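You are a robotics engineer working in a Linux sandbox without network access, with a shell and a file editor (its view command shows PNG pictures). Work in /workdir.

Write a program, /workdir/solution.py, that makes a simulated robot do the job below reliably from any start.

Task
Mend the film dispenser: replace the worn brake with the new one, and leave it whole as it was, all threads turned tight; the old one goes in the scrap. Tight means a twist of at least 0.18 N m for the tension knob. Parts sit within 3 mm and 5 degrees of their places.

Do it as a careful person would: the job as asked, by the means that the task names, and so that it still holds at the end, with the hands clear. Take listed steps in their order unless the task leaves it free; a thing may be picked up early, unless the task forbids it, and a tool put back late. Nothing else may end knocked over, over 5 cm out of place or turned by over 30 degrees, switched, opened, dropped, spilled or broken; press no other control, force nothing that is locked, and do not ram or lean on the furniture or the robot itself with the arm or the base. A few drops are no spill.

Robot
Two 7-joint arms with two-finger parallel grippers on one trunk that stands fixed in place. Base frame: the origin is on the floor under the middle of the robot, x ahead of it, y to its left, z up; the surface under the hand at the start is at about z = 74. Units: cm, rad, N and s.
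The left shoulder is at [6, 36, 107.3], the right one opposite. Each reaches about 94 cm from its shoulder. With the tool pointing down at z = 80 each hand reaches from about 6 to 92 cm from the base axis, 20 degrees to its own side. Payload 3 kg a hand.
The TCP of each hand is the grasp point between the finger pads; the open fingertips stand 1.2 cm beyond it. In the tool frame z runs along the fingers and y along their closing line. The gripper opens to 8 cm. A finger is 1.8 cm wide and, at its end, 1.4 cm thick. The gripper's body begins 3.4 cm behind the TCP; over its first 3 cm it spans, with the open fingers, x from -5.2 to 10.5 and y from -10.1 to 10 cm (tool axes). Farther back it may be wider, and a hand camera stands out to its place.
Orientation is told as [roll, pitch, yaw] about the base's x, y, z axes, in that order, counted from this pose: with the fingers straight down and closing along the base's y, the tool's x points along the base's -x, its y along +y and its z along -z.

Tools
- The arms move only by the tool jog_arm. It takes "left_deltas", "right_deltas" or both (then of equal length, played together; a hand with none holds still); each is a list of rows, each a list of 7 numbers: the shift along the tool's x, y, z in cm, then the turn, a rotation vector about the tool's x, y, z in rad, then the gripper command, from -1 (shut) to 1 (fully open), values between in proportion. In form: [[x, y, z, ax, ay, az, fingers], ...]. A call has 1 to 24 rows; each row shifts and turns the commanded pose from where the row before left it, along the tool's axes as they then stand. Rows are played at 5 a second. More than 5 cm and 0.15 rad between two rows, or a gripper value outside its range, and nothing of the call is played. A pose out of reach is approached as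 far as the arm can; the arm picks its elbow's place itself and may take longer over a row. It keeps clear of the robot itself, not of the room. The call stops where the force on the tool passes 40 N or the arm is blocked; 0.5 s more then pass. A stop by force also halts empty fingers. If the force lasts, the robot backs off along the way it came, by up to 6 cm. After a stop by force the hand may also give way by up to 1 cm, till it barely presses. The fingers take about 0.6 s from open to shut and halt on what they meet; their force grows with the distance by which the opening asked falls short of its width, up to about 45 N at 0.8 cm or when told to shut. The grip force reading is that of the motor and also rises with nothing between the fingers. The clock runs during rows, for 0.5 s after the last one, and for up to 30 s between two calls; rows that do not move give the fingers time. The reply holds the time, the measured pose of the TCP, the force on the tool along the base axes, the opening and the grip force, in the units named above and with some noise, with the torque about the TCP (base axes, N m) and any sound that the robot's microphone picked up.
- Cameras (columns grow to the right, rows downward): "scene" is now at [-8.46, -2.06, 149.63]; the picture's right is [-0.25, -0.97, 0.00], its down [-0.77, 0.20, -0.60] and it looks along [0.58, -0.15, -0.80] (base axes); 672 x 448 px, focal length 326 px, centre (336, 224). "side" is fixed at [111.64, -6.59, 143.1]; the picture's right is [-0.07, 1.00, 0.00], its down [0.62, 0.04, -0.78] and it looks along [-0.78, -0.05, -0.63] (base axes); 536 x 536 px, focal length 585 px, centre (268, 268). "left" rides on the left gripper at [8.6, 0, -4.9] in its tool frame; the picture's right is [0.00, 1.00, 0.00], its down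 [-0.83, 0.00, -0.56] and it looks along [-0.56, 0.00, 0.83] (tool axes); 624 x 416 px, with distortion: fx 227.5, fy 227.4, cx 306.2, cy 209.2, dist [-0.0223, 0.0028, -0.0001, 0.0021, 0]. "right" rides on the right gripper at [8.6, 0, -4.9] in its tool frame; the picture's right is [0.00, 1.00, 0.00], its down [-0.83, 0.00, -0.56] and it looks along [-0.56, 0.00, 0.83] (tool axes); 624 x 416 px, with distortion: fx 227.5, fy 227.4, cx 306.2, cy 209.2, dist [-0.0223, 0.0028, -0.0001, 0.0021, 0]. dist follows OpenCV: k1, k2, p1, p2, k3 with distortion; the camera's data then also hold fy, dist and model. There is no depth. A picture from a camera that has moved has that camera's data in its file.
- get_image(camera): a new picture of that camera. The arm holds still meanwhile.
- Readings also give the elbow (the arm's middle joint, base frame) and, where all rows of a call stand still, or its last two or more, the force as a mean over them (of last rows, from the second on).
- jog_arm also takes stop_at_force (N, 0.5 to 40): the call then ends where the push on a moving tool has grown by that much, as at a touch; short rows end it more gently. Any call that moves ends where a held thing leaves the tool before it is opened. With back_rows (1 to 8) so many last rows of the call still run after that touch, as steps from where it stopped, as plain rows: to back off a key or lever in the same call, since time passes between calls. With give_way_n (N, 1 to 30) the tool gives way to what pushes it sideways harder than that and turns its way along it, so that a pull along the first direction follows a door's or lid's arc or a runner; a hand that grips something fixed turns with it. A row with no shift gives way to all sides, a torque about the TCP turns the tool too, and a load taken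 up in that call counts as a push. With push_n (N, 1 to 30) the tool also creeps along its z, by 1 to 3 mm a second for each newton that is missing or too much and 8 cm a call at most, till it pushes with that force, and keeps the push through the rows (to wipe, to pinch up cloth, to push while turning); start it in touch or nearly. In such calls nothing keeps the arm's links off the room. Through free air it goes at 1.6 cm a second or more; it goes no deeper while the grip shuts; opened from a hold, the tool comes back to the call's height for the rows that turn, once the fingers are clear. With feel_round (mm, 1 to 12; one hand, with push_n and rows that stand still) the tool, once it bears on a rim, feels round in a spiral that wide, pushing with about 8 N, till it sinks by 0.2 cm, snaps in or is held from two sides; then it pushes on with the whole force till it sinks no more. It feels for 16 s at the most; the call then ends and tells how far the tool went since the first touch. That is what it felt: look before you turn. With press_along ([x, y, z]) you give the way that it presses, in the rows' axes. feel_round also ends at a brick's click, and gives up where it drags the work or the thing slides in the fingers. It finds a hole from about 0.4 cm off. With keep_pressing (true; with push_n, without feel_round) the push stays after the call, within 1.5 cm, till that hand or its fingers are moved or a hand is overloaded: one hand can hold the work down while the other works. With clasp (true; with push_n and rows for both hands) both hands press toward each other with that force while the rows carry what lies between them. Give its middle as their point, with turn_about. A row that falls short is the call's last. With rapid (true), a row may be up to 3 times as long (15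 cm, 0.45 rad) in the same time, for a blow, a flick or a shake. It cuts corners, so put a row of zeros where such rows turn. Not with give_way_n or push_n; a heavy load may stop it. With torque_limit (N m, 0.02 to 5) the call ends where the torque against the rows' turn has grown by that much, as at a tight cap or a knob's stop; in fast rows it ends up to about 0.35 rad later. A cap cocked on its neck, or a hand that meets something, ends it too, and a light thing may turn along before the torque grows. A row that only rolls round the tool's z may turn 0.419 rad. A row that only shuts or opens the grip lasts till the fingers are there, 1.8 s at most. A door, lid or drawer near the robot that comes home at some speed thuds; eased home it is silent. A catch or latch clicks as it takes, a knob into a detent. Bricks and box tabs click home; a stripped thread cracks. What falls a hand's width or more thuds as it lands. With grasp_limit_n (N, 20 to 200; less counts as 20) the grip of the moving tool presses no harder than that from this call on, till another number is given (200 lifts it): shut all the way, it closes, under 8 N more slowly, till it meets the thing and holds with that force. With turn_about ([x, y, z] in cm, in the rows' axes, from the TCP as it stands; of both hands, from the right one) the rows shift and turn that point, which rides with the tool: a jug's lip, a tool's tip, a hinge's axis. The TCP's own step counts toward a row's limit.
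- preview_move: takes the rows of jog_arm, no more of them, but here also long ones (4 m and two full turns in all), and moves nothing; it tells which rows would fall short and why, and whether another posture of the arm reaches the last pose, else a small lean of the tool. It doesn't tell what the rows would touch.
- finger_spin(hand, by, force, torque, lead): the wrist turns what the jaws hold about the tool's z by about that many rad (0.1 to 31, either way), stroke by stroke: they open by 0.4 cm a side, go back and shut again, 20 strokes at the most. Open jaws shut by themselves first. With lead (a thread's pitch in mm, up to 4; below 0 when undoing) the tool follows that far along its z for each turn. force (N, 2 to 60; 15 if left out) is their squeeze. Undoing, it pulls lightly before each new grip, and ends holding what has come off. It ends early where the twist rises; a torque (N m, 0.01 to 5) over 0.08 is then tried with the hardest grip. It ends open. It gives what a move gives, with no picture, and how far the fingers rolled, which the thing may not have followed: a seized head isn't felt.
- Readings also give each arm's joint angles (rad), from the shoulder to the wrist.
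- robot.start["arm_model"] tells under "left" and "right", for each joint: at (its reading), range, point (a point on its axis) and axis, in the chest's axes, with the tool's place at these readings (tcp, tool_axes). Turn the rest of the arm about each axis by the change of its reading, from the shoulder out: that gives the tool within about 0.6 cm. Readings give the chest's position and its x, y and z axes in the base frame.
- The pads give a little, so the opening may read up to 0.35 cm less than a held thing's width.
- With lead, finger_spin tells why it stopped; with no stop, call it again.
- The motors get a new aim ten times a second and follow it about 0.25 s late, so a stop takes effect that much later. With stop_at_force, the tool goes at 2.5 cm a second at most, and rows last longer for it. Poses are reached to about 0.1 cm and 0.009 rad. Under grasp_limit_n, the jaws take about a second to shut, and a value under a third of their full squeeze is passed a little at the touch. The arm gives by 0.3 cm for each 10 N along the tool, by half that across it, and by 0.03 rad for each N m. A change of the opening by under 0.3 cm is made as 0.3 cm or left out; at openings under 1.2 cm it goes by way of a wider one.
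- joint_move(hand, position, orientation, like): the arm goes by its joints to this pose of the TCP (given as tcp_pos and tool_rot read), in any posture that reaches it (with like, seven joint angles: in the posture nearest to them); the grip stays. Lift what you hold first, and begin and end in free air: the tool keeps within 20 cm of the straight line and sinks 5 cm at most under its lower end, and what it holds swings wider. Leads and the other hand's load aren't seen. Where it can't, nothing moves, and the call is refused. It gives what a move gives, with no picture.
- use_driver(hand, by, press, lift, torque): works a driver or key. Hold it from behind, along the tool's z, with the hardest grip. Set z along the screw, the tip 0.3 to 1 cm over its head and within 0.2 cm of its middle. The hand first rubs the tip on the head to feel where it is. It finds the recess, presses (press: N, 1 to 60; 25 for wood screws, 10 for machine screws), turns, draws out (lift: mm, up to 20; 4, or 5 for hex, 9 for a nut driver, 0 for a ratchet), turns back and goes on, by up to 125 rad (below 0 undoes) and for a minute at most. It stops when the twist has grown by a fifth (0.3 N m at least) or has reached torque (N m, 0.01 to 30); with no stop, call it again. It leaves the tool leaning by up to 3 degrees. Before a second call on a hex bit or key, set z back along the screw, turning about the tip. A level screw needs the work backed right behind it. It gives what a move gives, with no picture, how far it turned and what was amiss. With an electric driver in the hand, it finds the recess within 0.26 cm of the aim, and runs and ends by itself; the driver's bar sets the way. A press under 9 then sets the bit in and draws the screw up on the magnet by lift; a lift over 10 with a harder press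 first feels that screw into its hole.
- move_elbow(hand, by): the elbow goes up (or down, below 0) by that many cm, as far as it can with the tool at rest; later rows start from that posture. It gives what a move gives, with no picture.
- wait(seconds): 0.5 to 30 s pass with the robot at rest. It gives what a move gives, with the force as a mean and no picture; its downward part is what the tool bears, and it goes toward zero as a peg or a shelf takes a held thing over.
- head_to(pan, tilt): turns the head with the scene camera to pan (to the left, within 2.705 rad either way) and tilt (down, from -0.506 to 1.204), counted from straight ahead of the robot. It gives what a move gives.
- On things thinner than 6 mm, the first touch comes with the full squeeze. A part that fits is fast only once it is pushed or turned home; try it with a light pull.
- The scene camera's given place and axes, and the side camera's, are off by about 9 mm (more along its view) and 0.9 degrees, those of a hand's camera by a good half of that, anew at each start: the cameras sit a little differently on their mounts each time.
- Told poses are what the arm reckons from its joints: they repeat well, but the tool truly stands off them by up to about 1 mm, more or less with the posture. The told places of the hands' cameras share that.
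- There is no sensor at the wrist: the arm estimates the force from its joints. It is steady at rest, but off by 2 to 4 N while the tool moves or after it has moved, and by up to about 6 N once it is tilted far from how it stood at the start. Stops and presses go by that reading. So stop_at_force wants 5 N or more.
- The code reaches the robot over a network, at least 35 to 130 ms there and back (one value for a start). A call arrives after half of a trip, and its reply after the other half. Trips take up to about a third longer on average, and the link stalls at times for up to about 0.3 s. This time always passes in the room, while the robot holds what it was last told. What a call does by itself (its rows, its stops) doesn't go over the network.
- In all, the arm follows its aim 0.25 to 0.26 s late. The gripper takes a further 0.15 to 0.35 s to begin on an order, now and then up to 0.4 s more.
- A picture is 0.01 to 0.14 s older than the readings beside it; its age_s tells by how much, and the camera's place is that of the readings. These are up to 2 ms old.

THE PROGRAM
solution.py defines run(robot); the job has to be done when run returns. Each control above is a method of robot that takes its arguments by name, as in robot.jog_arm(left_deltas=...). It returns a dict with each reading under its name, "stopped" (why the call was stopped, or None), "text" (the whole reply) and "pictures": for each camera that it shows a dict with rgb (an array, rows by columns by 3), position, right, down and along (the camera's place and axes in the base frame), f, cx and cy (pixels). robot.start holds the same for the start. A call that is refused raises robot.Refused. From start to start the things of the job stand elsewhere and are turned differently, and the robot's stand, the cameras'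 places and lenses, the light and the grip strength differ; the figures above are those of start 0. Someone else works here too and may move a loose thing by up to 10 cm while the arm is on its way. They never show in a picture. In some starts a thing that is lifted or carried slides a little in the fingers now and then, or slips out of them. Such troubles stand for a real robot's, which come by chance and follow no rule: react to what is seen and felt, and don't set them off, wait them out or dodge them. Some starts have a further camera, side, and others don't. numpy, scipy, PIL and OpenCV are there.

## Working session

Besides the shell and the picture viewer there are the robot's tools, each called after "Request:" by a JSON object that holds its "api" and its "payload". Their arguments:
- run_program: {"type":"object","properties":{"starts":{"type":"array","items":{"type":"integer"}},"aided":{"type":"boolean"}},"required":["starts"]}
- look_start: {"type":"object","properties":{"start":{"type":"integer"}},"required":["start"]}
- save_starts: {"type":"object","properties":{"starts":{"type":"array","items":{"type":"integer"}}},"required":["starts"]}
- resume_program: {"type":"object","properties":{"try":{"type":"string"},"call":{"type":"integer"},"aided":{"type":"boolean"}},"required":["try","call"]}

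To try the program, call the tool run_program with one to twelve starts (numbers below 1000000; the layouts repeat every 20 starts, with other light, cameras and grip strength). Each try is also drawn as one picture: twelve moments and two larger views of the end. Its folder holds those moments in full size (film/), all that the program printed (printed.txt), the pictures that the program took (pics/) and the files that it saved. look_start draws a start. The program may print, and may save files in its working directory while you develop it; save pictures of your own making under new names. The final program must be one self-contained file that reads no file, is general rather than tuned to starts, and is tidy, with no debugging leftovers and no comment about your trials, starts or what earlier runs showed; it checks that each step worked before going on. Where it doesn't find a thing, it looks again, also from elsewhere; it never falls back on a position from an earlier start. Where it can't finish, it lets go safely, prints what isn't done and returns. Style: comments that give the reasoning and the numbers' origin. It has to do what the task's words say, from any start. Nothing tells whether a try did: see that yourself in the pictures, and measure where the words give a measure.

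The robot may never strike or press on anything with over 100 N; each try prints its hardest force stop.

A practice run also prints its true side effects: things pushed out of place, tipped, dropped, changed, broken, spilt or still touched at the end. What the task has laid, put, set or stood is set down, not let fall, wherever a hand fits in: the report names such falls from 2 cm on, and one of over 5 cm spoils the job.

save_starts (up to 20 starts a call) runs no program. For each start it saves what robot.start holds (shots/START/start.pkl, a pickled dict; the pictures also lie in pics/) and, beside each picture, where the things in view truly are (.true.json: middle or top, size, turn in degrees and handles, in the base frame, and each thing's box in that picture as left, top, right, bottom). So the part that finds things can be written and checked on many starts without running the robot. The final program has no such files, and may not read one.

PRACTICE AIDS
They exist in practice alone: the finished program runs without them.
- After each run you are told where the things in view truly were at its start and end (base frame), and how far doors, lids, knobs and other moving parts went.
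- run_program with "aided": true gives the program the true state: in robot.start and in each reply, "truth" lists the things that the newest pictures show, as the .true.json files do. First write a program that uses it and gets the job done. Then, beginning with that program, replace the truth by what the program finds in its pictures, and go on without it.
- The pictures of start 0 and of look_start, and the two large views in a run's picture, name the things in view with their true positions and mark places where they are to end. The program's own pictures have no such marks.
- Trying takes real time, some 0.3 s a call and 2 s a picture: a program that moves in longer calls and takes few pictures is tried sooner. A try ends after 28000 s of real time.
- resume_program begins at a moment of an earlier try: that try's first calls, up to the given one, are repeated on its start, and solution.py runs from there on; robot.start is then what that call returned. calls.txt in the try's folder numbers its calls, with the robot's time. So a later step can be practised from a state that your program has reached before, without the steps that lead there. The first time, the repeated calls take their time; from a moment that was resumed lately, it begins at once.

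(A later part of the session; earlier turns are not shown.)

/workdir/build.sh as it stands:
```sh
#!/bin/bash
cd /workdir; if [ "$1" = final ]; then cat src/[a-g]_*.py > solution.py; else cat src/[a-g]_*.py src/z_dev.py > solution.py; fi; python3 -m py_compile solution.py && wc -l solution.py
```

```bash
cd /workdir; sed -n 345,700p src/g_job.py; cat src/z_dev.py; cat summ.py
```

```text
        if abs(found.axis[2]) < 0.9:    # lying, it may have rolled round a little
            angles = angles + np.cross(part.axis, found.axis)[2] / (1 - found.axis[2] ** 2) * UP
        pos = found.foot - tool_axes(angles) @ grip.foot
        hand.opening = min(8.0, width_of(grip) + 2.5)
        hand.settle(pos + (rise - 1) * UP, angles)
        if not hand.feel(pos[2], 8, 0.5):
            raise Trouble('the hand met something on its way to the %s' % kind.name)
        return own_grip

    def take(self, kind):
        hand = self.hand
        self.well_held = self.approach(kind)
        grip = self.body_of(kind).seen_from(hand.at, hand.axes)
        grip.foot[1] -= grip.middle[1]      # the fingers centre it
        hand.grip(0)
        # The opening reads up to 3.5 mm short. A part taken as it lies may be caught at any step.
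        least, most = (width_of(grip),) * 2 if self.well_held else (2.9, 2 * kind.radius)
        if not least - 0.55 < hand.width < most + 0.35:
            if kind in self.loose:
                self.lose(kind, hand.at)
            raise Trouble('the fingers missed the %s' % kind.name)
        if kind is KNOB and kind in self.on_rod:
            self.unscrew()
        if kind in self.on_rod:
            del self.on_rod[self.on_rod.index(kind):]
        self.loose.pop(kind, None)
        self.held, hand.held_width = grip, hand.width
        self.lift()

    def lift(self):
        """Raise the hand and what it holds straight up: by 3 cm, or well over the rod's tip."""
        hand = self.hand
        lowest = min([hand.at[2] - 1.5] + [body.lowest for body in self.carried()])
        by = self.stand[2] + ROD.height + 1.5 - lowest if apart(hand.at, self.stand) < 2 else 3
        if by > 0 and not hand.feel(hand.at[2] + by, 15, 0.3):
            raise Trouble('the hand does not come free')

    # ---- putting down

    def release(self, by):
        """Open the fingers by this much and leave upward, to where the camera sees the part."""
        hand, self.held = self.hand, None
        hand.grip(min(8.0, hand.width + by))
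        hand.rise(max(8.0, self.stand[2] + ROD.height + 3.2 - hand.pos[2]) if apart(hand.at, self.stand) < 2 else 8.0)

    def tray_options(self, grip, but=()):
        """From the side, the gripper's body would meet the tray's rim; at a pitch of 0.8 it stays
        over it, and the brake drops flat from a slant of 19 degrees. The fingers open along the tray."""
        tray = self.loose[TRAY]
        pitch = np.clip(parking_pitch(grip), -0.3, 0.8)
        poses, costs = self.options(grip, tray.foot + TRAY_FLOOR * UP, width_of(grip) + 1, (TRAY, *but), pitch)
        return poses, costs + [0.3 * (level(angles[2]) @ tray.axes[:, 1]) ** 2 for _, angles in poses]

    def later_grips(self):
        """The slanting poses still to come, which need much room round them."""
        later, stand = [], (DISC, ROD, *self.on_rod)
        if NEW not in self.on_rod:
            later.append(self.options(GRIP[NEW], self.stand + SEAT[NEW] * UP, 6, stand))
        if NEW in self.loose:
            later.append(self.options(GRIP[NEW], self.loose[NEW].foot, 6, (NEW, *self.on_rod[1:])))
        if TRAY in self.loose and not self.scrapped():
            later.append(self.tray_options(GRIP[WORN], self.on_rod[1:]))
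        return later

    def free_spots(self, kind):
        """Spots to stand a part on, best first: roomy, near, and out of the way of later grips."""
        room, spots = self.ground.room(self.bodies())[::2, ::2], self.ground.cells[::2, ::2]
        away = apart(spots, self.stand)
        good = (room > kind.radius + 1.5) & (away > 12) & (away < 35)
        spots, cost = spots[good], (0.03 * away + 0.05 * np.maximum(0, kind.radius + 6 - room) ** 2)[good]
        cost += [strain((spot, bearing(spot) * UP)) ** 2 for spot in spots]
        for poses, costs in self.later_grips():
            points = np.array([arm_points(pose, hand_points(7)) for pose in poses])
            low = points[..., 2] < self.stand[2] + kind.height + 2.5
            for k, spot in enumerate(spots):
                blocked = (low & (apart(points, spot) < kind.radius + 2.5)).any(1)
                cost[k] += np.sort(np.minimum(costs + 5 * blocked, 5))[:3].mean()
        return spots[np.argsort(cost)]

    def park(self):
        """Set the held part on a free spot of the table, as upright as its grip allows."""
        hand, kind = self.hand, self.held.kind
        pitch, choices = parking_pitch(self.held), []
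        for spot in self.free_spots(kind)[:40]:
            poses, costs = self.options(self.held, spot, hand.width + 3, pitch=pitch)
            retake = self.options(GRIP[kind], spot, width_of(GRIP[kind]) + 2.5)[1].min()
            choices.append((max(costs.min(), retake), spot, poses, costs))
            if choices[-1][0] < 0.5:
                break
        if not choices:
            raise Trouble('there is no free spot for the %s' % kind.name)
        _, spot, poses, costs = min(choices, key=lambda choice: choice[0])
        pos, _ = self.travel(poses, costs, 5.0)
        if not hand.feel(pos[2] - 1.2, 6, 2.6):     # it may have slid 1.4 cm down in the fingers
            self.ground.height[apart(self.ground.cells, spot) < 5] = 4
            raise Trouble('something is in the way of the %s' % kind.name)
        self.release(2)
        if self.well_held:
            self.loose[kind] = Body(kind, spot)
            self.measure_loose(kind, self.look())
        else:
            self.lose(kind, spot)       # it is to be seen how it has come to rest

    def scrap(self):
        """Set the worn brake down on the floor of the tray, and see that it stays there."""
        hand = self.hand
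        for _ in range(3):      # from 8 cm back, the brake does not hide the tray
            yaw = self.travel(*self.tray_options(self.held), 10.0, back=8.0)[1][2]
            if self.measure_loose(TRAY, self.look()):
                break
        poses, costs = self.tray_options(self.held)
        pos, _ = self.travel(poses, costs + [abs(angles[2] - yaw) for _, angles in poses], 5.0)
        if not hand.feel(pos[2] - 1.2, 6, 2.6):
            raise Trouble('the worn brake does not meet the floor of the tray')
        self.release(1.1)       # no wider, or the fingers shift the light tray
        hand.grip(8)
        self.loose[WORN] = Body(WORN, self.support(self.loose[TRAY].foot))
        self.measure_loose(WORN, self.look())

    def seat(self):
        """Lower the held part over the rod, as far as it goes by itself.

        The bores are 2 mm wider than the rod, and chamfered. If one misses all the same, the hand
        measures again, and then tries 2 mm to each side.
        """
        hand, kind = self.hand, self.held.kind
        rest = (SEAT[kind] + THREAD * (kind is KNOB)) * UP
        rise = ROD.height + 1.5 - rest[2]
        for miss, aside in enumerate([0 * UP, 0 * UP, *0.2 * circle(4)[[0, 2, 1, 3]]]):
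            poses, costs = self.options(self.held, self.stand + rest, width_of(self.held) + 2.5, (DISC, ROD, *self.on_rod))
            if kind is KNOB:    # wound up, the wrist can begin with a long stroke
                costs -= [0.3 * (angles[2] - bearing(pos)) for pos, angles in poses]
            yaw = self.travel(poses, costs, rise + 0.5, back=8.0 * (kind is NEW))[1][2]
            view = self.look()
            if not self.measure_held(view):
                break
            if not self.measure_stand(view):
                continue
            pos, angles = pose_for(self.held, self.stand + rest + turn(yaw * UP) @ aside, yaw)
            hand.settle(pos + (rise - 0.3) * UP, angles)
            # A knob on the rod's tip is only 4 mm too high; any other part that sticks is 2 cm or more.
            if hand.feel(pos[2] - 0.3, 7, 0.6 + 0.1 * miss if kind is KNOB else 1.3):
                self.on_rod += [body.kind for body in self.carried()]
                if kind is not KNOB or self.screw_on():
                    self.hub_in_roll |= kind is HUB
                    self.release(2.5)
                    return
            self.lift()
        self.well_held = False
        raise Trouble('the %s does not go onto the rod' % kind.name)

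    # ---- the thread

    def stroke(self, twist, opening):
        """Turn the wrist to this twist, with shut fingers following the thread's lead."""
        hand = self.hand
        by = bearing(self.stand) + twist - hand.angles[2]
        lead = LEAD * by / (2 * np.pi) * (opening == 0)
        hand.move([(hand.pos + lead * UP, hand.angles + by * UP)], 1.0, 0.39, opening)
        return abs(by)

    def knob_is_free(self):
        """A light pull: 3.5 mm on the commanded pose make some 10 N, less than the stand weighs."""
        before = self.hand.at[2]
        self.hand.rise(0.35)
        if self.hand.at[2] - before > 0.25:
            return True
        self.hand.rise(-0.35)
        return False

    def unscrew(self):
        """Turn the gripped knob off in strokes of 5 rad, the wrist's range less a margin."""
        hand = self.hand
        self.threaded = self.tight = False
        if hand.angles[2] > bearing(self.stand) + 2.6:
            self.stroke(0, 5.8)
        # Only friction holds the stand, so the hand presses it down while the knob breaks loose.
        hand.grip(0)
        hand.rise(-0.4)
        hand.move([(hand.pos, hand.angles + 0.6 * UP)], 1.0, 0.12)
        hand.rise(0.4)
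        self.undone += 0.6
        for _ in range(14):
            self.undone += self.stroke(3.3, 0)
            if self.knob_is_free():
                return
            self.stroke(-1.7, 5.8)
        raise Trouble('the knob does not come off its thread')

    def screw(self, angle):
        """Turn the knob on by this angle; the fingers end shut on it."""
        while angle > 0.01:
            twist = self.hand.angles[2] - bearing(self.stand)
            if twist < -1.6:
                self.stroke(twist := 3.3, 5.8)
            angle -= self.stroke(max(-1.7, twist - angle), 0)

    def screw_on(self):
        """Run the knob down to about a turn from its seat. False if its thread has not caught,
        which a light press lets it do within a turn."""
        hand, grip = self.hand, self.held
        self.held = hand.held_width = None
        hand.rise(-0.12)
        self.screw(10)
        if self.knob_is_free():
            self.on_rod.remove(KNOB)
            self.held, hand.held_width = grip, hand.width
            return False
        self.threaded = True
        self.screw(min(self.undone, 2 * np.pi * THREAD / LEAD) - 8 - 10)
        return True

    def holding_twist(self):
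        """Turn the knob on by 5 degrees and return the twist that it then holds against the hand.
        The arm's estimate is off after any move, so the same move is first made with open fingers."""
        hand = self.hand
        readings = []
        for opening in (5.8, 0):
            hand.grip(opening)
            hand.move([(hand.pos, hand.angles - 0.09 * UP)], 1.0, 0.03)
            hand.call('wait', seconds=0.5)
            readings.append(hand.twist)
        return readings[1] - readings[0]

    def tighten(self):
        """Turn the knob till the twist rises, then measure it at rest."""
        hand = self.hand
        self.approach(KNOB)
        self.stroke(2.0, 5.8)
        reply = hand.call('finger_spin', hand='right', by=14, force=40, torque=self.TIGHT, lead=10 * LEAD)
        hand.follow()
        if 'twist' in str(reply['stopped']):
            self.tight = any(self.holding_twist() > self.TIGHT for _ in range(6))
        self.release(2.5)

    def check(self):
        """Look at the finished dispenser. The knob is only in its seat if all under it are in theirs."""
        views = self.look_at(self.stand + 8 * UP, (-0.6, 2.2))
        self.measure_stand(views[-1])
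        knob, score = refine(views, self.body_of(KNOB), [0.3] * 3, (0, 0, 0), self.bodies(but=(KNOB,)))
        if score < 0.3 or knob.foot[2] > self.stand[2] + SEAT[KNOB] + 0.3:
            self.threaded = False
            raise Trouble('the knob is not down in its seat')
        self.measure_loose(WORN, *self.look_at(self.loose[TRAY].foot, [0]))
        self.checked = self.scrapped()

    # ---- the order of things

    def advance(self):
        """Do the one step that the state of things calls for."""
        tumbled = [kind for kind, body in self.loose.items() if kind not in (TRAY, WORN) and not self.stands(body)]
        if self.strays:
            self.recover(next(iter(self.strays)))
        elif self.held and self.held.kind is WORN:
            self.scrap()
        elif self.held and self.held.kind is self.wanted() and self.well_held:
            self.seat()
        elif self.held:
            self.park()
        elif tumbled:
            self.take(tumbled[0])
        elif KNOB in self.on_rod and not self.threaded:
            self.take(KNOB)
        elif WORN in self.on_rod and ROLL in self.on_rod:
            self.take(ROLL)
        elif not self.scrapped():
            self.take(WORN)
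        elif self.wanted():
            self.take(self.wanted())
        elif not self.tight:
            self.tighten()
        else:
            self.check()

    def back_off(self, trouble):
        """After a step that failed: note a fallen part, and get the hand clear."""
        hand = self.hand
        if isinstance(trouble, Dropped):
            self.lose(self.held.kind, hand.at)
            self.held = None
        if not self.held:
            hand.grip(min(8.0, hand.width + 2.5) if hand.width > 2 else 6)
        self.lift()
        if isinstance(trouble, Dropped):
            hand.call('wait', seconds=4)    # a round part rolls for a while

    def mend(self):
        """The job takes 14 steps if nothing goes wrong; a fall adds up to about 10."""
        self.survey()
        trouble, setbacks = None, 0
        for _ in range(70):
            try:
                if trouble:
                    self.back_off(trouble)
                    trouble = None
                self.advance()
            except Trouble as setback:
                print('Setback:', setback)
                trouble, setbacks = setback, setbacks + 1
            if self.checked or setbacks > 10:
                return

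    def let_go(self):
        """Leave things safe: what is held is stood on the table, and the hand goes up."""
        try:
            if self.held:
                self.lift()
                self.park()
        except Trouble as trouble:
            print('Setback:', trouble)
        if not self.held:
            self.hand.grip(8)
        self.hand.rise(max(0.0, TABLE + 28 - self.hand.pos[2]))

    def left_to_do(self):
        left = [] if self.scrapped() else ['the worn brake is not in the scrap']
        left += ['the %s is not on the rod' % kind.name for kind in (NEW, ROLL, HUB, KNOB) if kind not in self.on_rod]
        left += [] if self.tight else ['the knob has not been tightened']
        return left or ['the result could not be checked'] * (not self.checked)


def run(robot):
    job = Job(robot)
    for step in (job.mend, job.let_go):
        try:
            step()
        except Trouble as trouble:
            print('Giving up:', trouble)
    left = job.left_to_do()
    print('Not done: ' + '; '.join(left) + '.' if left else 'The dispenser is mended.')

# ======== development hooks ========
import pickle, traceback, time, builtins, zlib
_LOG = open('log.txt', 'w', buffering=1)
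def log(*a): builtins.print(*a, file=_LOG)
_NAMES = {DISC:'film dispenser stand',WORN:'worn brake',NEW:'new brake',ROLL:'narrow film roll',HUB:'top hub',KNOB:'tension knob',TRAY:'scrap tray'}
_T = {}; _S = {'n': 1, 'calls': 0, 'job': None, 'clock': 0, 'step': '', 'inject': None, 'rows': 0}
_f = lambda v, n=2: ' '.join('%.*f' % (n, x) for x in v)
_call = Hand.call
def _c(self, name, **kw):
    job = _S['job']; inj = _S['inject']
    if inj and name == 'jog_arm' and job.held and self.held_width and job.held.kind.name == inj[0] and _S['step'] == inj[1]:
        rows = kw['right_deltas']
        if _S['rows'] + len(rows) > inj[2]:
            k = max(0, inj[2] - _S['rows']); _S['inject'] = None; log('!! injected drop', inj)
            g = min(1, (self.width + .6) / 4 - 1)
            kw['right_deltas'] = (rows[:k] + [r[:6] + [g] for r in rows[k:k + 3]] + [[0] * 6 + [g], [0] * 6 + [-1]])[-24:]
        _S['rows'] += len(rows)
    try: o = _call(self, name, **kw)
    except Dropped: o = None
    _S['calls'] += 1; _S['clock'] = self.readings['clock']; h = self.side; r = self.readings
    for x in r.pop('truth', None) or []: _T[x['name']] = x
    ex = [l for l in r['text'].split('\n') if not l.startswith(('left', 'right_', 'right j', 'clock', 'chest', 'head', 'stops so', 'taken'))]
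    ex = [('STOP-F' if 'changed by as much' in e else e[:260]) for e in ex]
    if name == 'preview_move':
        if 'every row' not in r['text']: log(' ', _S['calls'], 'prev', *[e[:120] for e in ex])
    elif name == 'get_image' and o:
        p = dict(o['pictures'][kw['camera']]); p['png'] = cv2.imencode('.png', p.pop('rgb'))[1]
        tag = [f.name for f in traceback.extract_stack() if f.name not in ('_c', '_w', 'look', 'look_at')][-1]
        st = dict(mount=job.mount, stand=job.stand, on_rod=[k.name for k in job.on_rod], loose={k.name: (b.foot, b.axes) for k, b in job.loose.items()},
                  held=job.held and (job.held.kind.name, job.held.foot, job.held.axes), hub=job.hub_in_roll)
        pickle.dump({'pic': p, 'truth': list(_T.values()), 'last': {k: v for k, v in r.items() if k not in ('pictures', 'truth', 'arm_model')}, 'state': st}, open('p%02d_%s.pkl' % (_S['n'], tag), 'wb'))
        log(' ', _S['calls'], 'pic', _S['n'], tag); _S['n'] += 1
    else:
        rel = ''
        if job and job.held and _NAMES[job.held.kind] in _T:
            x = _T[_NAMES[job.held.kind]]; rel = 'rel ' + _f((np.array(x['centre']) - self.at) @ self.axes, 1) + ' t%d' % x['tilt']
        if _S['step'] == 'tighten' and _T: rel = 'knob %s %s stand %s' % (_T[_NAMES[KNOB]]['yaw'], _T[_NAMES[KNOB]]['centre'][2], _T[_NAMES[DISC]]['yaw'])
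        log(' ', _S['calls'], name[:4], r['clock'], _f(self.at), '|', _f(r[h + '_tool_rot']), 'F', _f(r[h + '_force'], 0), 'Tz', r[h + '_wrist_torque'][2], 'w', self.width, round(r[h + '_grasp_force']), rel, *ex)
    if o is None: raise Dropped('the part slipped out of the fingers')
    return o
Hand.call = _c
def _err(kind, body):
    x = _T.get(_NAMES[kind])
    if not x: return '%s %s tilt %.0f' % (kind.name, _f(body.middle), np.degrees(np.arccos(np.clip(body.axis[2], -1, 1))))
    c = body.at(15.3 / 2 if kind is DISC else kind.height / 2)
    return 'ERR %s %s tilt %.1f/%d' % (kind.name, _f(c - x['centre']), np.degrees(np.arccos(np.clip(body.axis[2], -1, 1))), x['tilt'])
def _wrap(name, after=None):
    fn = getattr(Job, name)
    def _w(self, *a, **k):
        if not after:
            log('>', name, *[getattr(x, 'name', '') for x in a], self.held.kind.name if self.held else '', _S['clock'])
            if name in 'take park scrap seat tighten recover check': _S['step'] = name; _S['rows'] = 0
        try: r = fn(self, *a, **k)
        except Trouble as e:
            if not hasattr(e, 'seen'): e.seen = 1; log('!!', name, repr(e))
            raise
        if after: log('=', name, after(self, r, *a))
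        return r
    setattr(Job, name, _w)
_refine = refine; _R = []
def refine(*a):
    r = _refine(*a); _R.append(r); return r
def _sc(n=2):
    s = ' '.join('%.2f/%d' % (q, np.degrees(np.arccos(np.clip(b.axis[2], -1, 1)))) for b, q in sorted(_R, key=lambda r: -r[1])[:n]); _R.clear(); return s
for _n in 'survey unscrew take park scrap seat screw_on tighten recover back_off let_go'.split(): _wrap(_n)
_wrap('calibrate', lambda j, r, *a: '%d views %s mount %s %s' % (len(a[0]), _err(DISC, Body(DISC, j.stand)), _f(j.mount[:3]), _f(np.degrees(j.mount[3:]))))
_wrap('survey', lambda j, r: _sc(0) + ' '.join(_err(k, b) for k, b in j.loose.items()))
_wrap('measure_stand', lambda j, r, *a: '%s %s %s' % (r, _sc(), _err(DISC, Body(DISC, j.stand))))
_wrap('measure_held', lambda j, r, *a: '%s foot %s axis %s %s' % (r, _f(j.held.foot), _f(j.held.axis), _err(j.held.kind, j.carried()[0])))
_wrap('measure_loose', lambda j, r, k, *a: '%s %s %s' % (r, _sc(), _err(k, j.loose[k])))
_wrap('inspect', lambda j, r, k, spot: 'at %s score %.2f [%s] %s' % (_f(spot, 1), r[1], _sc(6), _err(k, r[0])))
_wrap('has_fallen_home', lambda j, r, k: '%s %s' % (r, _sc()))
_wrap('sort_out_hub', lambda j, r, *a: '%s %s' % (j.hub_in_roll, _sc()))
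_wrap('holding_twist', lambda j, r: '%.2f' % r)
_wrap('check', lambda j, r: _sc()); _wrap('check')
_wrap('travel', lambda j, r, poses, costs, *a, **k: 'cost %.2f (min %.2f) pitch %.2f twist %.2f' % ([c for p, c in zip(poses, costs) if p is r][0], costs.min(), r[1][1], r[1][2] - bearing(r[0])))
_init = Job.__init__
def _i(self, robot): _S['job'] = self; _init(self, robot)
Job.__init__ = _i
_run = run
_INJECT = []
def run(robot):
    if _INJECT:
        _S['inject'] = _INJECT[zlib.crc32(robot.start['pictures']['right']['rgb'].tobytes()) % len(_INJECT)]; log('inject', _S['inject'])
    t = time.process_time()
    try: _run(robot)
    except Exception as e:
        log(traceback.format_exc()); print('EXC', repr(e))
    j = _S['job']
    if j.ground: pickle.dump((j.ground.middle, j.ground.height, j.ground.votes), open('ground.pkl', 'wb'))
    print('end', _S['clock'], 'cpu %.0f' % (time.process_time() - t))
import sys,glob,re
W=int(sys.argv[2]) if len(sys.argv)>2 else 170
for d in sorted(glob.glob(f'runs/{sys.argv[1]}_start*'),key=lambda x:int(x.split('start')[1])):
    L=open(d+'/log.txt').read().split('\n'); print('==',d,open(d+'/printed.txt').read().strip().split('\n')[-2:])
    step='';rel=None;tw=[]
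    for l in L:
        if l.startswith('>'): step=l; rel=None if 'take' in l else rel
        if 'holding_twist' in l: tw.append(l.split()[-1])
        m=re.search(r'rel (\S+) (\S+) (\S+) t(\d+)',l)
        show=l.startswith(('!!','inject','Traceback')) or (l.startswith('=') and ('False' in l or l.split()[1] in('inspect','has_fallen_home','sort_out_hub'))) or 'heard' in l or 'stopped' in l and 'STOP-F' not in l and 'twist at' not in l or 'leant' in l
        c=re.search(r'travel cost (\S+)',l)
        if c and float(c[1])>.8 and 'recover' not in step and 'check' not in step: show=True
        if m:
            r=[float(x) for x in m.groups()[:3]]
            if rel and max(abs(a-b) for a,b in zip(r,rel))>.35 and float(re.search(r' w (\S+) (\d+)',l)[2])>5: show=True; l='SLIDE %s > %s'%(rel,r)+l[:45]
            rel=r
        if show: print('  ',step[2:],'::',re.sub(r'\| .*? w ','w ',l.strip())[:W])
    print('   twists',*tw)
```

```bash
cd /workdir; ./build.sh
```

```text
1533 solution.py
```

Request:
{"api": "run_program", "payload": {"starts": [0,2,3,5,7,8], "aided": true}}

```text
start 0: the program ran to its end; ended at 411 s after 222 calls; force stops 0; side effects: none; picture: runs/016_start0/film.png
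truly, at the start (base frame, cm): film dispenser stand middle [44.2, -11.5, 81.7], turned -90.0 degrees; new brake middle [33.1, -25.8, 75.6], turned -121.0 degrees; narrow film roll middle [44.2, -11.5, 81.8], turned -90.0 degrees; top hub middle [44.2, -11.5, 86.4], turned -90.0 degrees; tension knob middle [44.2, -11.5, 89.2], turned -90.0 degrees; worn brake middle [44.2, -11.5, 77.2], turned -90.0 degrees; scrap top [48.0, 2.8, 74.4], turned 90.0 degrees; hook pack middle [54.5, -41.5, 75.0], turned -92.0 degrees; caster wheel middle [53.4, 17.5, 81.7], turned to 0.0 degrees (shut 0.0, open 360.0); screw tin middle [44.5, -41.5, 75.0], turned -100.0 degrees; caster wheel middle [45.4, 17.5, 81.7], turned to -0.0 degrees (shut 0.0, open 360.0); pin pack middle [51.5, -49.2, 75.0], turned -84.0 degrees; caster wheel middle [53.4, 24.5, 81.7], turned to 0.0 degrees (shut 0.0, open 360.0); caster wheel middle [45.4, 24.5, 81.7], turned to -0.0 degrees (shut 0.0, open 360.0); brake caster middle [53.2, 17.5, 78.4], turned 0.0 degrees; plain caster middle [44.2, 17.5, 78.4], turned 0.0 degrees
truly, at the end (base frame, cm): film dispenser stand middle [44.2, -11.7, 81.7], turned -99.0 degrees; new brake middle [44.2, -11.7, 77.2], turned -134.0 degrees; narrow film roll middle [44.2, -11.8, 81.8], turned -98.0 degrees; top hub middle [44.2, -11.7, 86.4], turned -99.0 degrees; tension knob middle [44.2, -11.7, 89.2], turned -41.0 degrees; worn brake middle [48.2, 2.8, 76.0], turned 173.0 degrees; scrap top [48.0, 2.8, 74.4], turned 90.0 degrees; scrap tray middle [48.0, 2.8, 75.4], turned -90.0 degrees; caster wheel middle [45.4, 17.5, 81.7], turned to -0.0 degrees (shut 0.0, open 360.0); caster wheel middle [53.4, 17.5, 81.7], turned to 0.0 degrees (shut 0.0, open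 360.0); plain caster middle [44.2, 17.5, 78.4], turned 0.0 degrees; brake caster middle [53.2, 17.5, 78.4], turned 0.0 degrees; caster wheel middle [45.4, 24.5, 81.7], turned to -0.0 degrees (shut 0.0, open 360.0); caster wheel middle [53.4, 24.5, 81.7], turned to 0.0 degrees (shut 0.0, open 360.0); caster block middle [48.0, 21.0, 75.7], turned -90.0 degrees; plain caster middle [44.2, 24.5, 78.4], turned 0.0 degrees
truly, parts that move: caster wheel turns from 0 (shut) to 360 (open) degrees: 0 at the start, 0 to 0 on the way, 0 at the end; caster wheel turns from 0 (shut) to 360 (open) degrees: -0 at the start, -0 to -0 on the way, -0 at the end; caster wheel turns from 0 (shut) to 360 (open) degrees: 0 at the start, 0 to 0 on the way, 0 at the end; caster wheel turns from 0 (shut) to 360 (open) degrees: -0 at the start, -0 to -0 on the way, -0 at the end; red parts box inner wall turns from 90 (shut) to 0 (open) degrees: -0 at the start, -0 to -0 on the way, -0 at the end; red parts box wall top turns from 90 (shut) to 0 (open) degrees: -0 at the start, -0 to -0 on the way, -0 at the end; red parts box left front ear turns from 90 (shut) to 0 (open) degrees: -0 at the start, -0 to -0 on the way, -0 at the end; red parts box front wall turns from 90 (shut) to 0 (open) degrees: -0 at the start, -0 to -0 on the way, -0 at the end
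The dispenser is mended.
end 410.9 cpu 15

start 2: the program ran to its end; ended at 443 s after 241 calls; force stops 0; side effects: none; picture: runs/016_start2/film.png
truly, at the start (base frame, cm): film dispenser stand middle [46.9, -4.3, 81.7], turned -90.0 degrees; new brake middle [34.1, -8.8, 75.6], turned 133.0 degrees; narrow film roll middle [46.9, -4.3, 81.8], turned -90.0 degrees; top hub middle [46.9, -4.3, 86.4], turned -90.0 degrees; tension knob middle [46.9, -4.3, 89.2], turned -90.0 degrees; worn brake middle [46.9, -4.3, 77.2], turned -90.0 degrees; scrap top [48.0, 12.8, 74.4], turned 90.0 degrees; caster wheel middle [53.4, 27.5, 81.7], turned to 0.0 degrees (shut 0.0, open 360.0); caster wheel middle [45.4, 27.5, 81.7], turned to -0.0 degrees (shut 0.0, open 360.0); caster wheel middle [53.4, 34.5, 81.7], turned to 0.0 degrees (shut 0.0, open 360.0); caster wheel middle [45.4, 34.5, 81.7], turned to -0.0 degrees (shut 0.0, open 360.0); brake caster middle [53.2, 27.5, 78.4], turned 0.0 degrees; plain caster middle [44.2, 27.5, 78.4], turned 0.0 degrees; brake caster middle [53.2, 34.5, 78.4], turned 0.0 degrees; plain caster middle [44.2, 34.5, 78.4], turned 0.0 degrees; scrap tray middle [48.0, 12.8, 75.4], turned -90.0 degrees
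truly, at the end (base frame, cm): film dispenser stand middle [46.4, -4.6, 81.7], turned -117.0 degrees; new brake middle [46.3, -4.7, 77.2], turned 99.0 degrees; narrow film roll middle [46.3, -4.7, 81.8], turned -118.0 degrees; top hub middle [46.4, -4.7, 86.4], turned -117.0 degrees; tension knob middle [46.4, -4.6, 89.2], turned 33.0 degrees; worn brake middle [47.8, 12.5, 76.0], turned -108.0 degrees; scrap top [48.0, 12.8, 74.4], turned 90.0 degrees; scrap tray middle [48.0, 12.8, 75.4], turned -90.0 degrees; caster wheel middle [45.4, 27.5, 81.7], turned to -0.0 degrees (shut 0.0, open 360.0); caster wheel middle [53.4, 27.5, 81.7], turned to 0.0 degrees (shut 0.0, open 360.0); plain caster middle [44.2, 27.5, 78.4], turned 0.0 degrees; brake caster middle [53.2, 27.5, 78.4], turned 0.0 degrees; caster wheel middle [45.4, 34.5, 81.7], turned to -0.0 degrees (shut 0.0, open 360.0); dispenser leaflet middle [74.2, 5.5, 87.3], turned -89.0 degrees; caster wheel middle [53.4, 34.5, 81.7], turned to 0.0 degrees (shut 0.0, open 360.0); caster block middle [48.0, 31.0, 75.7], turned -90.0 degrees
truly, parts that move: caster wheel turns from 0 (shut) to 360 (open) degrees: 0 at the start, 0 to 0 on the way, 0 at the end; caster wheel turns from 0 (shut) to 360 (open) degrees: -0 at the start, -0 to -0 on the way, -0 at the end; caster wheel turns from 0 (shut) to 360 (open) degrees: 0 at the start, 0 to 0 on the way, 0 at the end; caster wheel turns from 0 (shut) to 360 (open) degrees: -0 at the start, -0 to -0 on the way, -0 at the end; red parts box inner wall turns from 90 (shut) to 0 (open) degrees: -0 at the start, -0 to -0 on the way, -0 at the end; red parts box wall top turns from 90 (shut) to 0 (open) degrees: -0 at the start, -0 to -0 on the way, -0 at the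 end; caster wheel turns from 0 (shut) to 360 (open) degrees: -0 at the start, -0 to -0 on the way, -0 at the end; red parts box front wall turns from 90 (shut) to 0 (open) degrees: -0 at the start, -0 to -0 on the way, -0 at the end
The dispenser is mended.
end 443.0 cpu 15

start 3: the program ran to its end; ended at 378 s after 195 calls; force stops 0; side effects: none; picture: runs/016_start3/film.png
truly, at the start (base frame, cm): film dispenser stand middle [38.2, -17.1, 81.7], turned -104.0 degrees; new brake middle [51.9, -9.1, 75.6], turned -16.0 degrees; narrow film roll middle [38.2, -17.1, 81.8], turned -104.0 degrees; top hub middle [38.2, -17.1, 86.4], turned -104.0 degrees; tension knob middle [38.2, -17.1, 89.2], turned -104.0 degrees; worn brake middle [38.2, -17.1, 77.2], turned -104.0 degrees; scrap top [48.0, 7.8, 74.4], turned 90.0 degrees; screw tin middle [44.5, -36.5, 75.0], turned -100.0 degrees; dispenser leaflet middle [79.5, 0.6, 87.3], turned -91.0 degrees; caster wheel middle [53.4, 22.5, 81.7], turned to 0.0 degrees (shut 0.0, open 360.0); hook pack middle [54.5, -36.5, 75.0], turned -92.0 degrees; doorstop middle [34.0, -36.5, 75.1], turned 175.0 degrees; pin pack middle [51.5, -44.2, 75.0], turned -84.0 degrees; remote middle [36.5, -44.2, 74.9], turned -87.0 degrees; caster wheel middle [45.4, 22.5, 81.7], turned to -0.0 degrees (shut 0.0, open 360.0); scrap tray middle [48.0, 7.8, 75.4], turned -90.0 degrees
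truly, at the end (base frame, cm): film dispenser stand middle [38.0, -17.4, 81.7], turned -104.0 degrees; new brake middle [38.0, -17.4, 77.2], turned -25.0 degrees; narrow film roll middle [38.0, -17.5, 81.8], turned -113.0 degrees; top hub middle [38.0, -17.4, 86.4], turned -112.0 degrees; tension knob middle [38.0, -17.4, 89.2], turned 1.0 degrees; worn brake middle [48.2, 7.5, 76.0], turned 64.0 degrees; scrap top [48.0, 7.8, 74.4], turned 90.0 degrees; scrap tray middle [48.0, 7.8, 75.4], turned -90.0 degrees; caster wheel middle [45.4, 22.5, 81.7], turned to -0.0 degrees (shut 0.0, open 360.0); caster wheel middle [53.4, 22.5, 81.7], turned to 0.0 degrees (shut 0.0, open 360.0); plain caster middle [44.2, 22.5, 78.4], turned 0.0 degrees; brake caster middle [53.2, 22.5, 78.4], turned 0.0 degrees; caster wheel middle [45.4, 29.5, 81.7], turned to -0.0 degrees (shut 0.0, open 360.0); caster wheel middle [53.4, 29.5, 81.7], turned to 0.0 degrees (shut 0.0, open 360.0); caster block middle [48.0, 26.0, 75.7], turned -90.0 degrees; plain caster middle [44.2, 29.5, 78.4], turned 0.0 degrees
truly, parts that move: caster wheel turns from 0 (shut) to 360 (open) degrees: 0 at the start, 0 to 0 on the way, 0 at the end; caster wheel turns from 0 (shut) to 360 (open) degrees: -0 at the start, -0 to -0 on the way, -0 at the end; red parts box inner wall turns from 90 (shut) to 0 (open) degrees: -0 at the start, -0 to -0 on the way, -0 at the end; red parts box wall top turns from 90 (shut) to 0 (open) degrees: -0 at the start, -0 to -0 on the way, -0 at the end; caster wheel turns from 0 (shut) to 360 (open) degrees: -0 at the start, -0 to -0 on the way, -0 at the end; caster wheel turns from 0 (shut) to 360 (open) degrees: -0 at the start, -0 to -0 on the way, -0 at the end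; caster wheel turns from 0 (shut) to 360 (open) degrees: 0 at the start, 0 to 0 on the way, 0 at the end
The dispenser is mended.
end 378.2 cpu 13

start 5: the program ran to its end; ended at 414 s after 220 calls; force stops 0; side effects: none; picture: runs/016_start5/film.png
truly, at the start (base frame, cm): film dispenser stand middle [34.9, 0.5, 81.7], turned -90.0 degrees; new brake middle [47.7, -12.7, 75.6], turned -134.0 degrees; narrow film roll middle [34.9, 0.5, 81.8], turned -90.0 degrees; top hub middle [34.9, 0.5, 86.4], turned -90.0 degrees; tension knob middle [34.9, 0.5, 89.2], turned -90.0 degrees; worn brake middle [34.9, 0.5, 77.2], turned -90.0 degrees; scrap top [52.0, 9.3, 74.4], turned -22.0 degrees; caster wheel middle [53.4, 37.5, 81.7], turned to 0.0 degrees (shut 0.0, open 360.0); caster wheel middle [45.4, 37.5, 81.7], turned to -0.0 degrees (shut 0.0, open 360.0); brake caster middle [53.2, 37.5, 78.4], turned 0.0 degrees; caster wheel middle [53.4, 44.5, 81.7], turned to 0.0 degrees (shut 0.0, open 360.0); dispenser leaflet middle [75.4, 6.6, 87.3], turned -78.0 degrees; plain caster middle [44.2, 37.5, 78.4], turned 0.0 degrees; scrap tray middle [52.0, 9.3, 75.4], turned 158.0 degrees; caster wheel middle [45.4, 44.5, 81.7], turned to -0.0 degrees (shut 0.0, open 360.0); hook pack middle [54.5, -21.5, 75.0], turned -92.0 degrees
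truly, at the end (base frame, cm): film dispenser stand middle [35.1, 0.2, 81.7], turned -101.0 degrees; new brake middle [35.1, 0.2, 77.2], turned -131.0 degrees; narrow film roll middle [35.2, 0.2, 81.8], turned -101.0 degrees; top hub middle [35.2, 0.2, 86.4], turned -101.0 degrees; tension knob middle [35.1, 0.2, 89.2], turned 101.0 degrees; worn brake middle [51.3, 9.3, 76.0], turned -83.0 degrees; scrap top [52.0, 9.3, 74.4], turned -22.0 degrees; scrap tray middle [52.0, 9.3, 75.4], turned 158.0 degrees; dispenser leaflet middle [75.4, 6.6, 87.3], turned -78.0 degrees; screw tin middle [44.5, -21.5, 75.0], turned -100.0 degrees; hook pack middle [54.5, -21.5, 75.0], turned -92.0 degrees; doorstop middle [34.0, -21.5, 75.1], turned 175.0 degrees; caster wheel middle [45.4, 37.5, 81.7], turned to -0.0 degrees (shut 0.0, open 360.0); caster wheel middle [53.4, 37.5, 81.7], turned to 0.0 degrees (shut 0.0, open 360.0); caster wheel middle [45.4, 44.5, 81.7], turned to -0.0 degrees (shut 0.0, open 360.0); plain caster middle [44.2, 37.5, 78.4], turned 0.0 degrees
truly, parts that move: caster wheel turns from 0 (shut) to 360 (open) degrees: 0 at the start, 0 to 0 on the way, 0 at the end; caster wheel turns from 0 (shut) to 360 (open) degrees: -0 at the start, -0 to -0 on the way, -0 at the end; caster wheel turns from 0 (shut) to 360 (open) degrees: 0 at the start, 0 to 0 on the way, 0 at the end; caster wheel turns from 0 (shut) to 360 (open) degrees: -0 at the start, -0 to -0 on the way, -0 at the end; caster wheel turns from 0 (shut) to 360 (open) degrees: -0 at the start, -0 to -0 on the way, -0 at the end; red parts box inner wall turns from 90 (shut) to 0 (open) degrees: -0 at the start, -0 to -0 on the way, -0 at the end; red parts box wall top turns from 90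 (shut) to 0 (open) degrees: -0 at the start, -0 to -0 on the way, -0 at the end; red parts box front wall turns from 90 (shut) to 0 (open) degrees: -0 at the start, -0 to -0 on the way, -0 at the end
Setback: the scrap tray is not where it was
The dispenser is mended.
end 414.3 cpu 15

start 7: the program ran to its end; ended at 908 s after 641 calls; force stops 0; side effects: none; picture: runs/016_start7/film.png
truly, at the start (base frame, cm): film dispenser stand middle [43.7, -2.4, 81.7], turned -83.0 degrees; new brake middle [58.0, -16.8, 75.6], turned -14.0 degrees; narrow film roll middle [43.7, -2.4, 81.8], turned -83.0 degrees; top hub middle [43.7, -2.4, 86.4], turned -83.0 degrees; tension knob middle [43.7, -2.4, 89.2], turned -83.0 degrees; worn brake middle [43.7, -2.4, 77.2], turned -83.0 degrees; scrap top [48.0, 12.8, 74.4], turned 90.0 degrees; caster wheel middle [53.4, 27.5, 81.7], turned to 0.0 degrees (shut 0.0, open 360.0); caster wheel middle [45.4, 27.5, 81.7], turned to -0.0 degrees (shut 0.0, open 360.0); hook pack middle [54.5, -31.5, 75.0], turned -92.0 degrees; screw tin middle [44.5, -31.5, 75.0], turned -100.0 degrees; brake caster middle [53.2, 27.5, 78.4], turned 0.0 degrees; caster wheel middle [53.4, 34.5, 81.7], turned to 0.0 degrees (shut 0.0, open 360.0); pin pack middle [51.5, -39.2, 75.0], turned -84.0 degrees; scrap tray middle [48.0, 12.8, 75.4], turned -90.0 degrees; plain caster middle [44.2, 27.5, 78.4], turned 0.0 degrees
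truly, at the end (base frame, cm): film dispenser stand middle [43.5, -2.7, 81.7], turned -94.0 degrees; new brake middle [43.5, -2.8, 77.2], turned -117.0 degrees; narrow film roll middle [43.6, -2.8, 81.8], turned -95.0 degrees; top hub middle [43.6, -2.8, 86.4], turned -96.0 degrees; tension knob middle [43.5, -2.7, 89.2], turned -34.0 degrees; worn brake middle [48.0, 12.6, 76.0], turned -148.0 degrees; scrap top [48.0, 12.8, 74.4], turned 90.0 degrees; scrap tray middle [48.0, 12.8, 75.4], turned -90.0 degrees; caster wheel middle [45.4, 27.5, 81.7], turned to -0.0 degrees (shut 0.0, open 360.0); caster wheel middle [53.4, 27.5, 81.7], turned to 0.0 degrees (shut 0.0, open 360.0); plain caster middle [44.2, 27.5, 78.4], turned 0.0 degrees; brake caster middle [53.2, 27.5, 78.4], turned 0.0 degrees; caster wheel middle [45.4, 34.5, 81.7], turned to -0.0 degrees (shut 0.0, open 360.0); caster wheel middle [53.4, 34.5, 81.7], turned to 0.0 degrees (shut 0.0, open 360.0); caster block middle [48.0, 31.0, 75.7], turned -90.0 degrees; plain caster middle [44.2, 34.5, 78.4], turned 0.0 degrees
truly, parts that move: caster wheel turns from 0 (shut) to 360 (open) degrees: 0 at the start, 0 to 0 on the way, 0 at the end; caster wheel turns from 0 (shut) to 360 (open) degrees: -0 at the start, -0 to -0 on the way, -0 at the end; caster wheel turns from 0 (shut) to 360 (open) degrees: 0 at the start, 0 to 0 on the way, 0 at the end; red parts box inner wall turns from 90 (shut) to 0 (open) degrees: -0 at the start, -0 to -0 on the way, -0 at the end; red parts box wall top turns from 90 (shut) to 0 (open) degrees: -0 at the start, -0 to -0 on the way, -0 at the end; caster wheel turns from 0 (shut) to 360 (open) degrees: -0 at the start, -0 to -0 on the way, -0 at the end; caster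 wheel turns from 0 (shut) to 360 (open) degrees: -0 at the start, -0 to -0 on the way, 0 at the end
Setback: the hand met something on its way to the new brake
Setback: the tension knob does not go onto the rod
Setback: the tension knob is not where it was
Setback: the tension knob is not where it was
Setback: the hand met something on its way to the tension knob
Setback: the hand met something on its way to the tension knob
Setback: the arm did not reach its pose (out of reach)
Setback: the tension knob does not go onto the rod
Setback: the tension knob does not go onto the rod
Setback: the tension knob does not go onto the rod
The dispenser is mended.
end 907.7 cpu 60

start 8: the program ran to its end; ended at 224 s after 136 calls; force stops 5, the hardest at 46 N; side effects: none; picture: runs/016_start8/film.png
truly, at the start (base frame, cm): film dispenser stand middle [70.5, -1.5, 81.7], turned -91.0 degrees; new brake middle [76.3, -14.2, 75.6], turned 179.0 degrees; narrow film roll middle [70.5, -1.5, 81.8], turned -91.0 degrees; top hub middle [70.5, -1.5, 86.4], turned -91.0 degrees; tension knob middle [70.5, -1.5, 89.2], turned -91.0 degrees; worn brake middle [70.5, -1.5, 77.2], turned -91.0 degrees; scrap top [73.0, 17.8, 74.4], turned 90.0 degrees; caster wheel middle [70.4, 32.5, 81.7], turned to -0.0 degrees (shut 0.0, open 360.0); caster wheel middle [78.4, 32.5, 81.7], turned to 0.0 degrees (shut 0.0, open 360.0); caster wheel middle [70.4, 39.5, 81.7], turned to -0.0 degrees (shut 0.0, open 360.0); plain caster middle [69.3, 32.5, 78.4], turned 0.0 degrees; caster wheel middle [78.4, 39.5, 81.7], turned to 0.0 degrees (shut 0.0, open 360.0); brake caster middle [78.2, 32.5, 78.4], turned 0.0 degrees; plain caster middle [69.3, 39.5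, 78.4], turned 0.0 degrees; scrap tray middle [73.0, 17.8, 75.4], turned -90.0 degrees; caster block middle [73.0, 36.0, 75.7], turned -90.0 degrees
truly, at the end (base frame, cm): film dispenser stand middle [70.5, -1.6, 81.7], turned -90.0 degrees; new brake middle [76.3, -14.2, 75.6], turned 179.0 degrees; narrow film roll middle [57.6, -14.6, 79.0], turned -96.0 degrees; top hub middle [57.5, -14.5, 83.6], turned -96.0 degrees; tension knob middle [57.8, 5.6, 75.2], turned -55.0 degrees; worn brake middle [73.1, 17.6, 76.0], turned -70.0 degrees; scrap top [73.0, 17.8, 74.4], turned 90.0 degrees; hook pack middle [79.5, -26.5, 75.0], turned -92.0 degrees; screw tin middle [69.5, -26.5, 75.0], turned -100.0 degrees; pin pack middle [76.5, -34.2, 75.0], turned -84.0 degrees; doorstop middle [59.0, -26.5, 75.1], turned 175.0 degrees; remote middle [61.5, -34.2, 74.9], turned -87.0 degrees; dispenser leaflet middle [98.7, 14.3, 87.3], turned -73.0 degrees; red parts box inner wall middle [69.5, -43.1, 74.1], turned to -0.0 degrees (shut 90.0, open 0.0); scrap tray middle [73.0, 17.8, 75.4], turned -90.0 degrees; red parts box wall top middle [69.5, -46.0, 74.1], turned to -0.0 degrees (shut 90.0, open 0.0)
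truly, parts that move: caster wheel turns from 0 (shut) to 360 (open) degrees: -0 at the start, -0 to -0 on the way, -0 at the end; caster wheel turns from 0 (shut) to 360 (open) degrees: 0 at the start, 0 to 0 on the way, 0 at the end; caster wheel turns from 0 (shut) to 360 (open) degrees: -0 at the start, -0 to -0 on the way, -0 at the end; caster wheel turns from 0 (shut) to 360 (open) degrees: 0 at the start, 0 to 0 on the way, 0 at the end; caster wheel turns from 0 (shut) to 360 (open) degrees: -0 at the start, -0 to -0 on the way, -0 at the end; red parts box inner wall turns from 90 (shut) to 0 (open) degrees: -0 at the start, -0 to -0 on the way, -0 at the end; red parts box wall top turns from 90 (shut) to 0 (open) degrees: -0 at the start, -0 to -0 on the way, -0 at the end; red parts box right front ear turns from 90 (shut) to 0 (open) degrees: -0 at the start, -0 to -0 on the way, -0 at the end
Setback: the arm did not reach its pose (stopped in row 13 (right hand): the force on the tool passed its limit at 40 N (the readings are from after the stop); the commanded pose is now the measured one)
Setback: the arm did not reach its pose (stopped in row 3 (right hand): the force on the tool passed its limit at 46 N (the readings are from after the stop); the commanded pose is now the measured one)
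Setback: the arm did not reach its pose (stopped in row 3 (right hand): the force on the tool passed its limit at 40 N (the readings are from after the stop); the commanded pose is now the measured one)
Setback: the hand does not come free
Setback: the hand does not come free
Setback: the hand does not come free
Setback: the hand does not come free
Setback: the hand does not come free
Setback: the arm did not reach its pose (out of reach)
Setback: the arm did not reach its pose (stopped in row 7 (right hand): the force on the tool passed its limit at 40 N (the readings are from after the stop); the commanded pose is now the measured one)
Setback: the arm did not reach its pose (stopped in row 3 (right hand): the force on the tool passed its limit at 40 N (the readings are from after the stop); the commanded pose is now the measured one)
Not done: the new brake is not on the rod; the film roll is not on the rod; the top hub is not on the rod; the tension knob is not on the rod; the knob has not been tightened.
end 223.5 cpu 12
```

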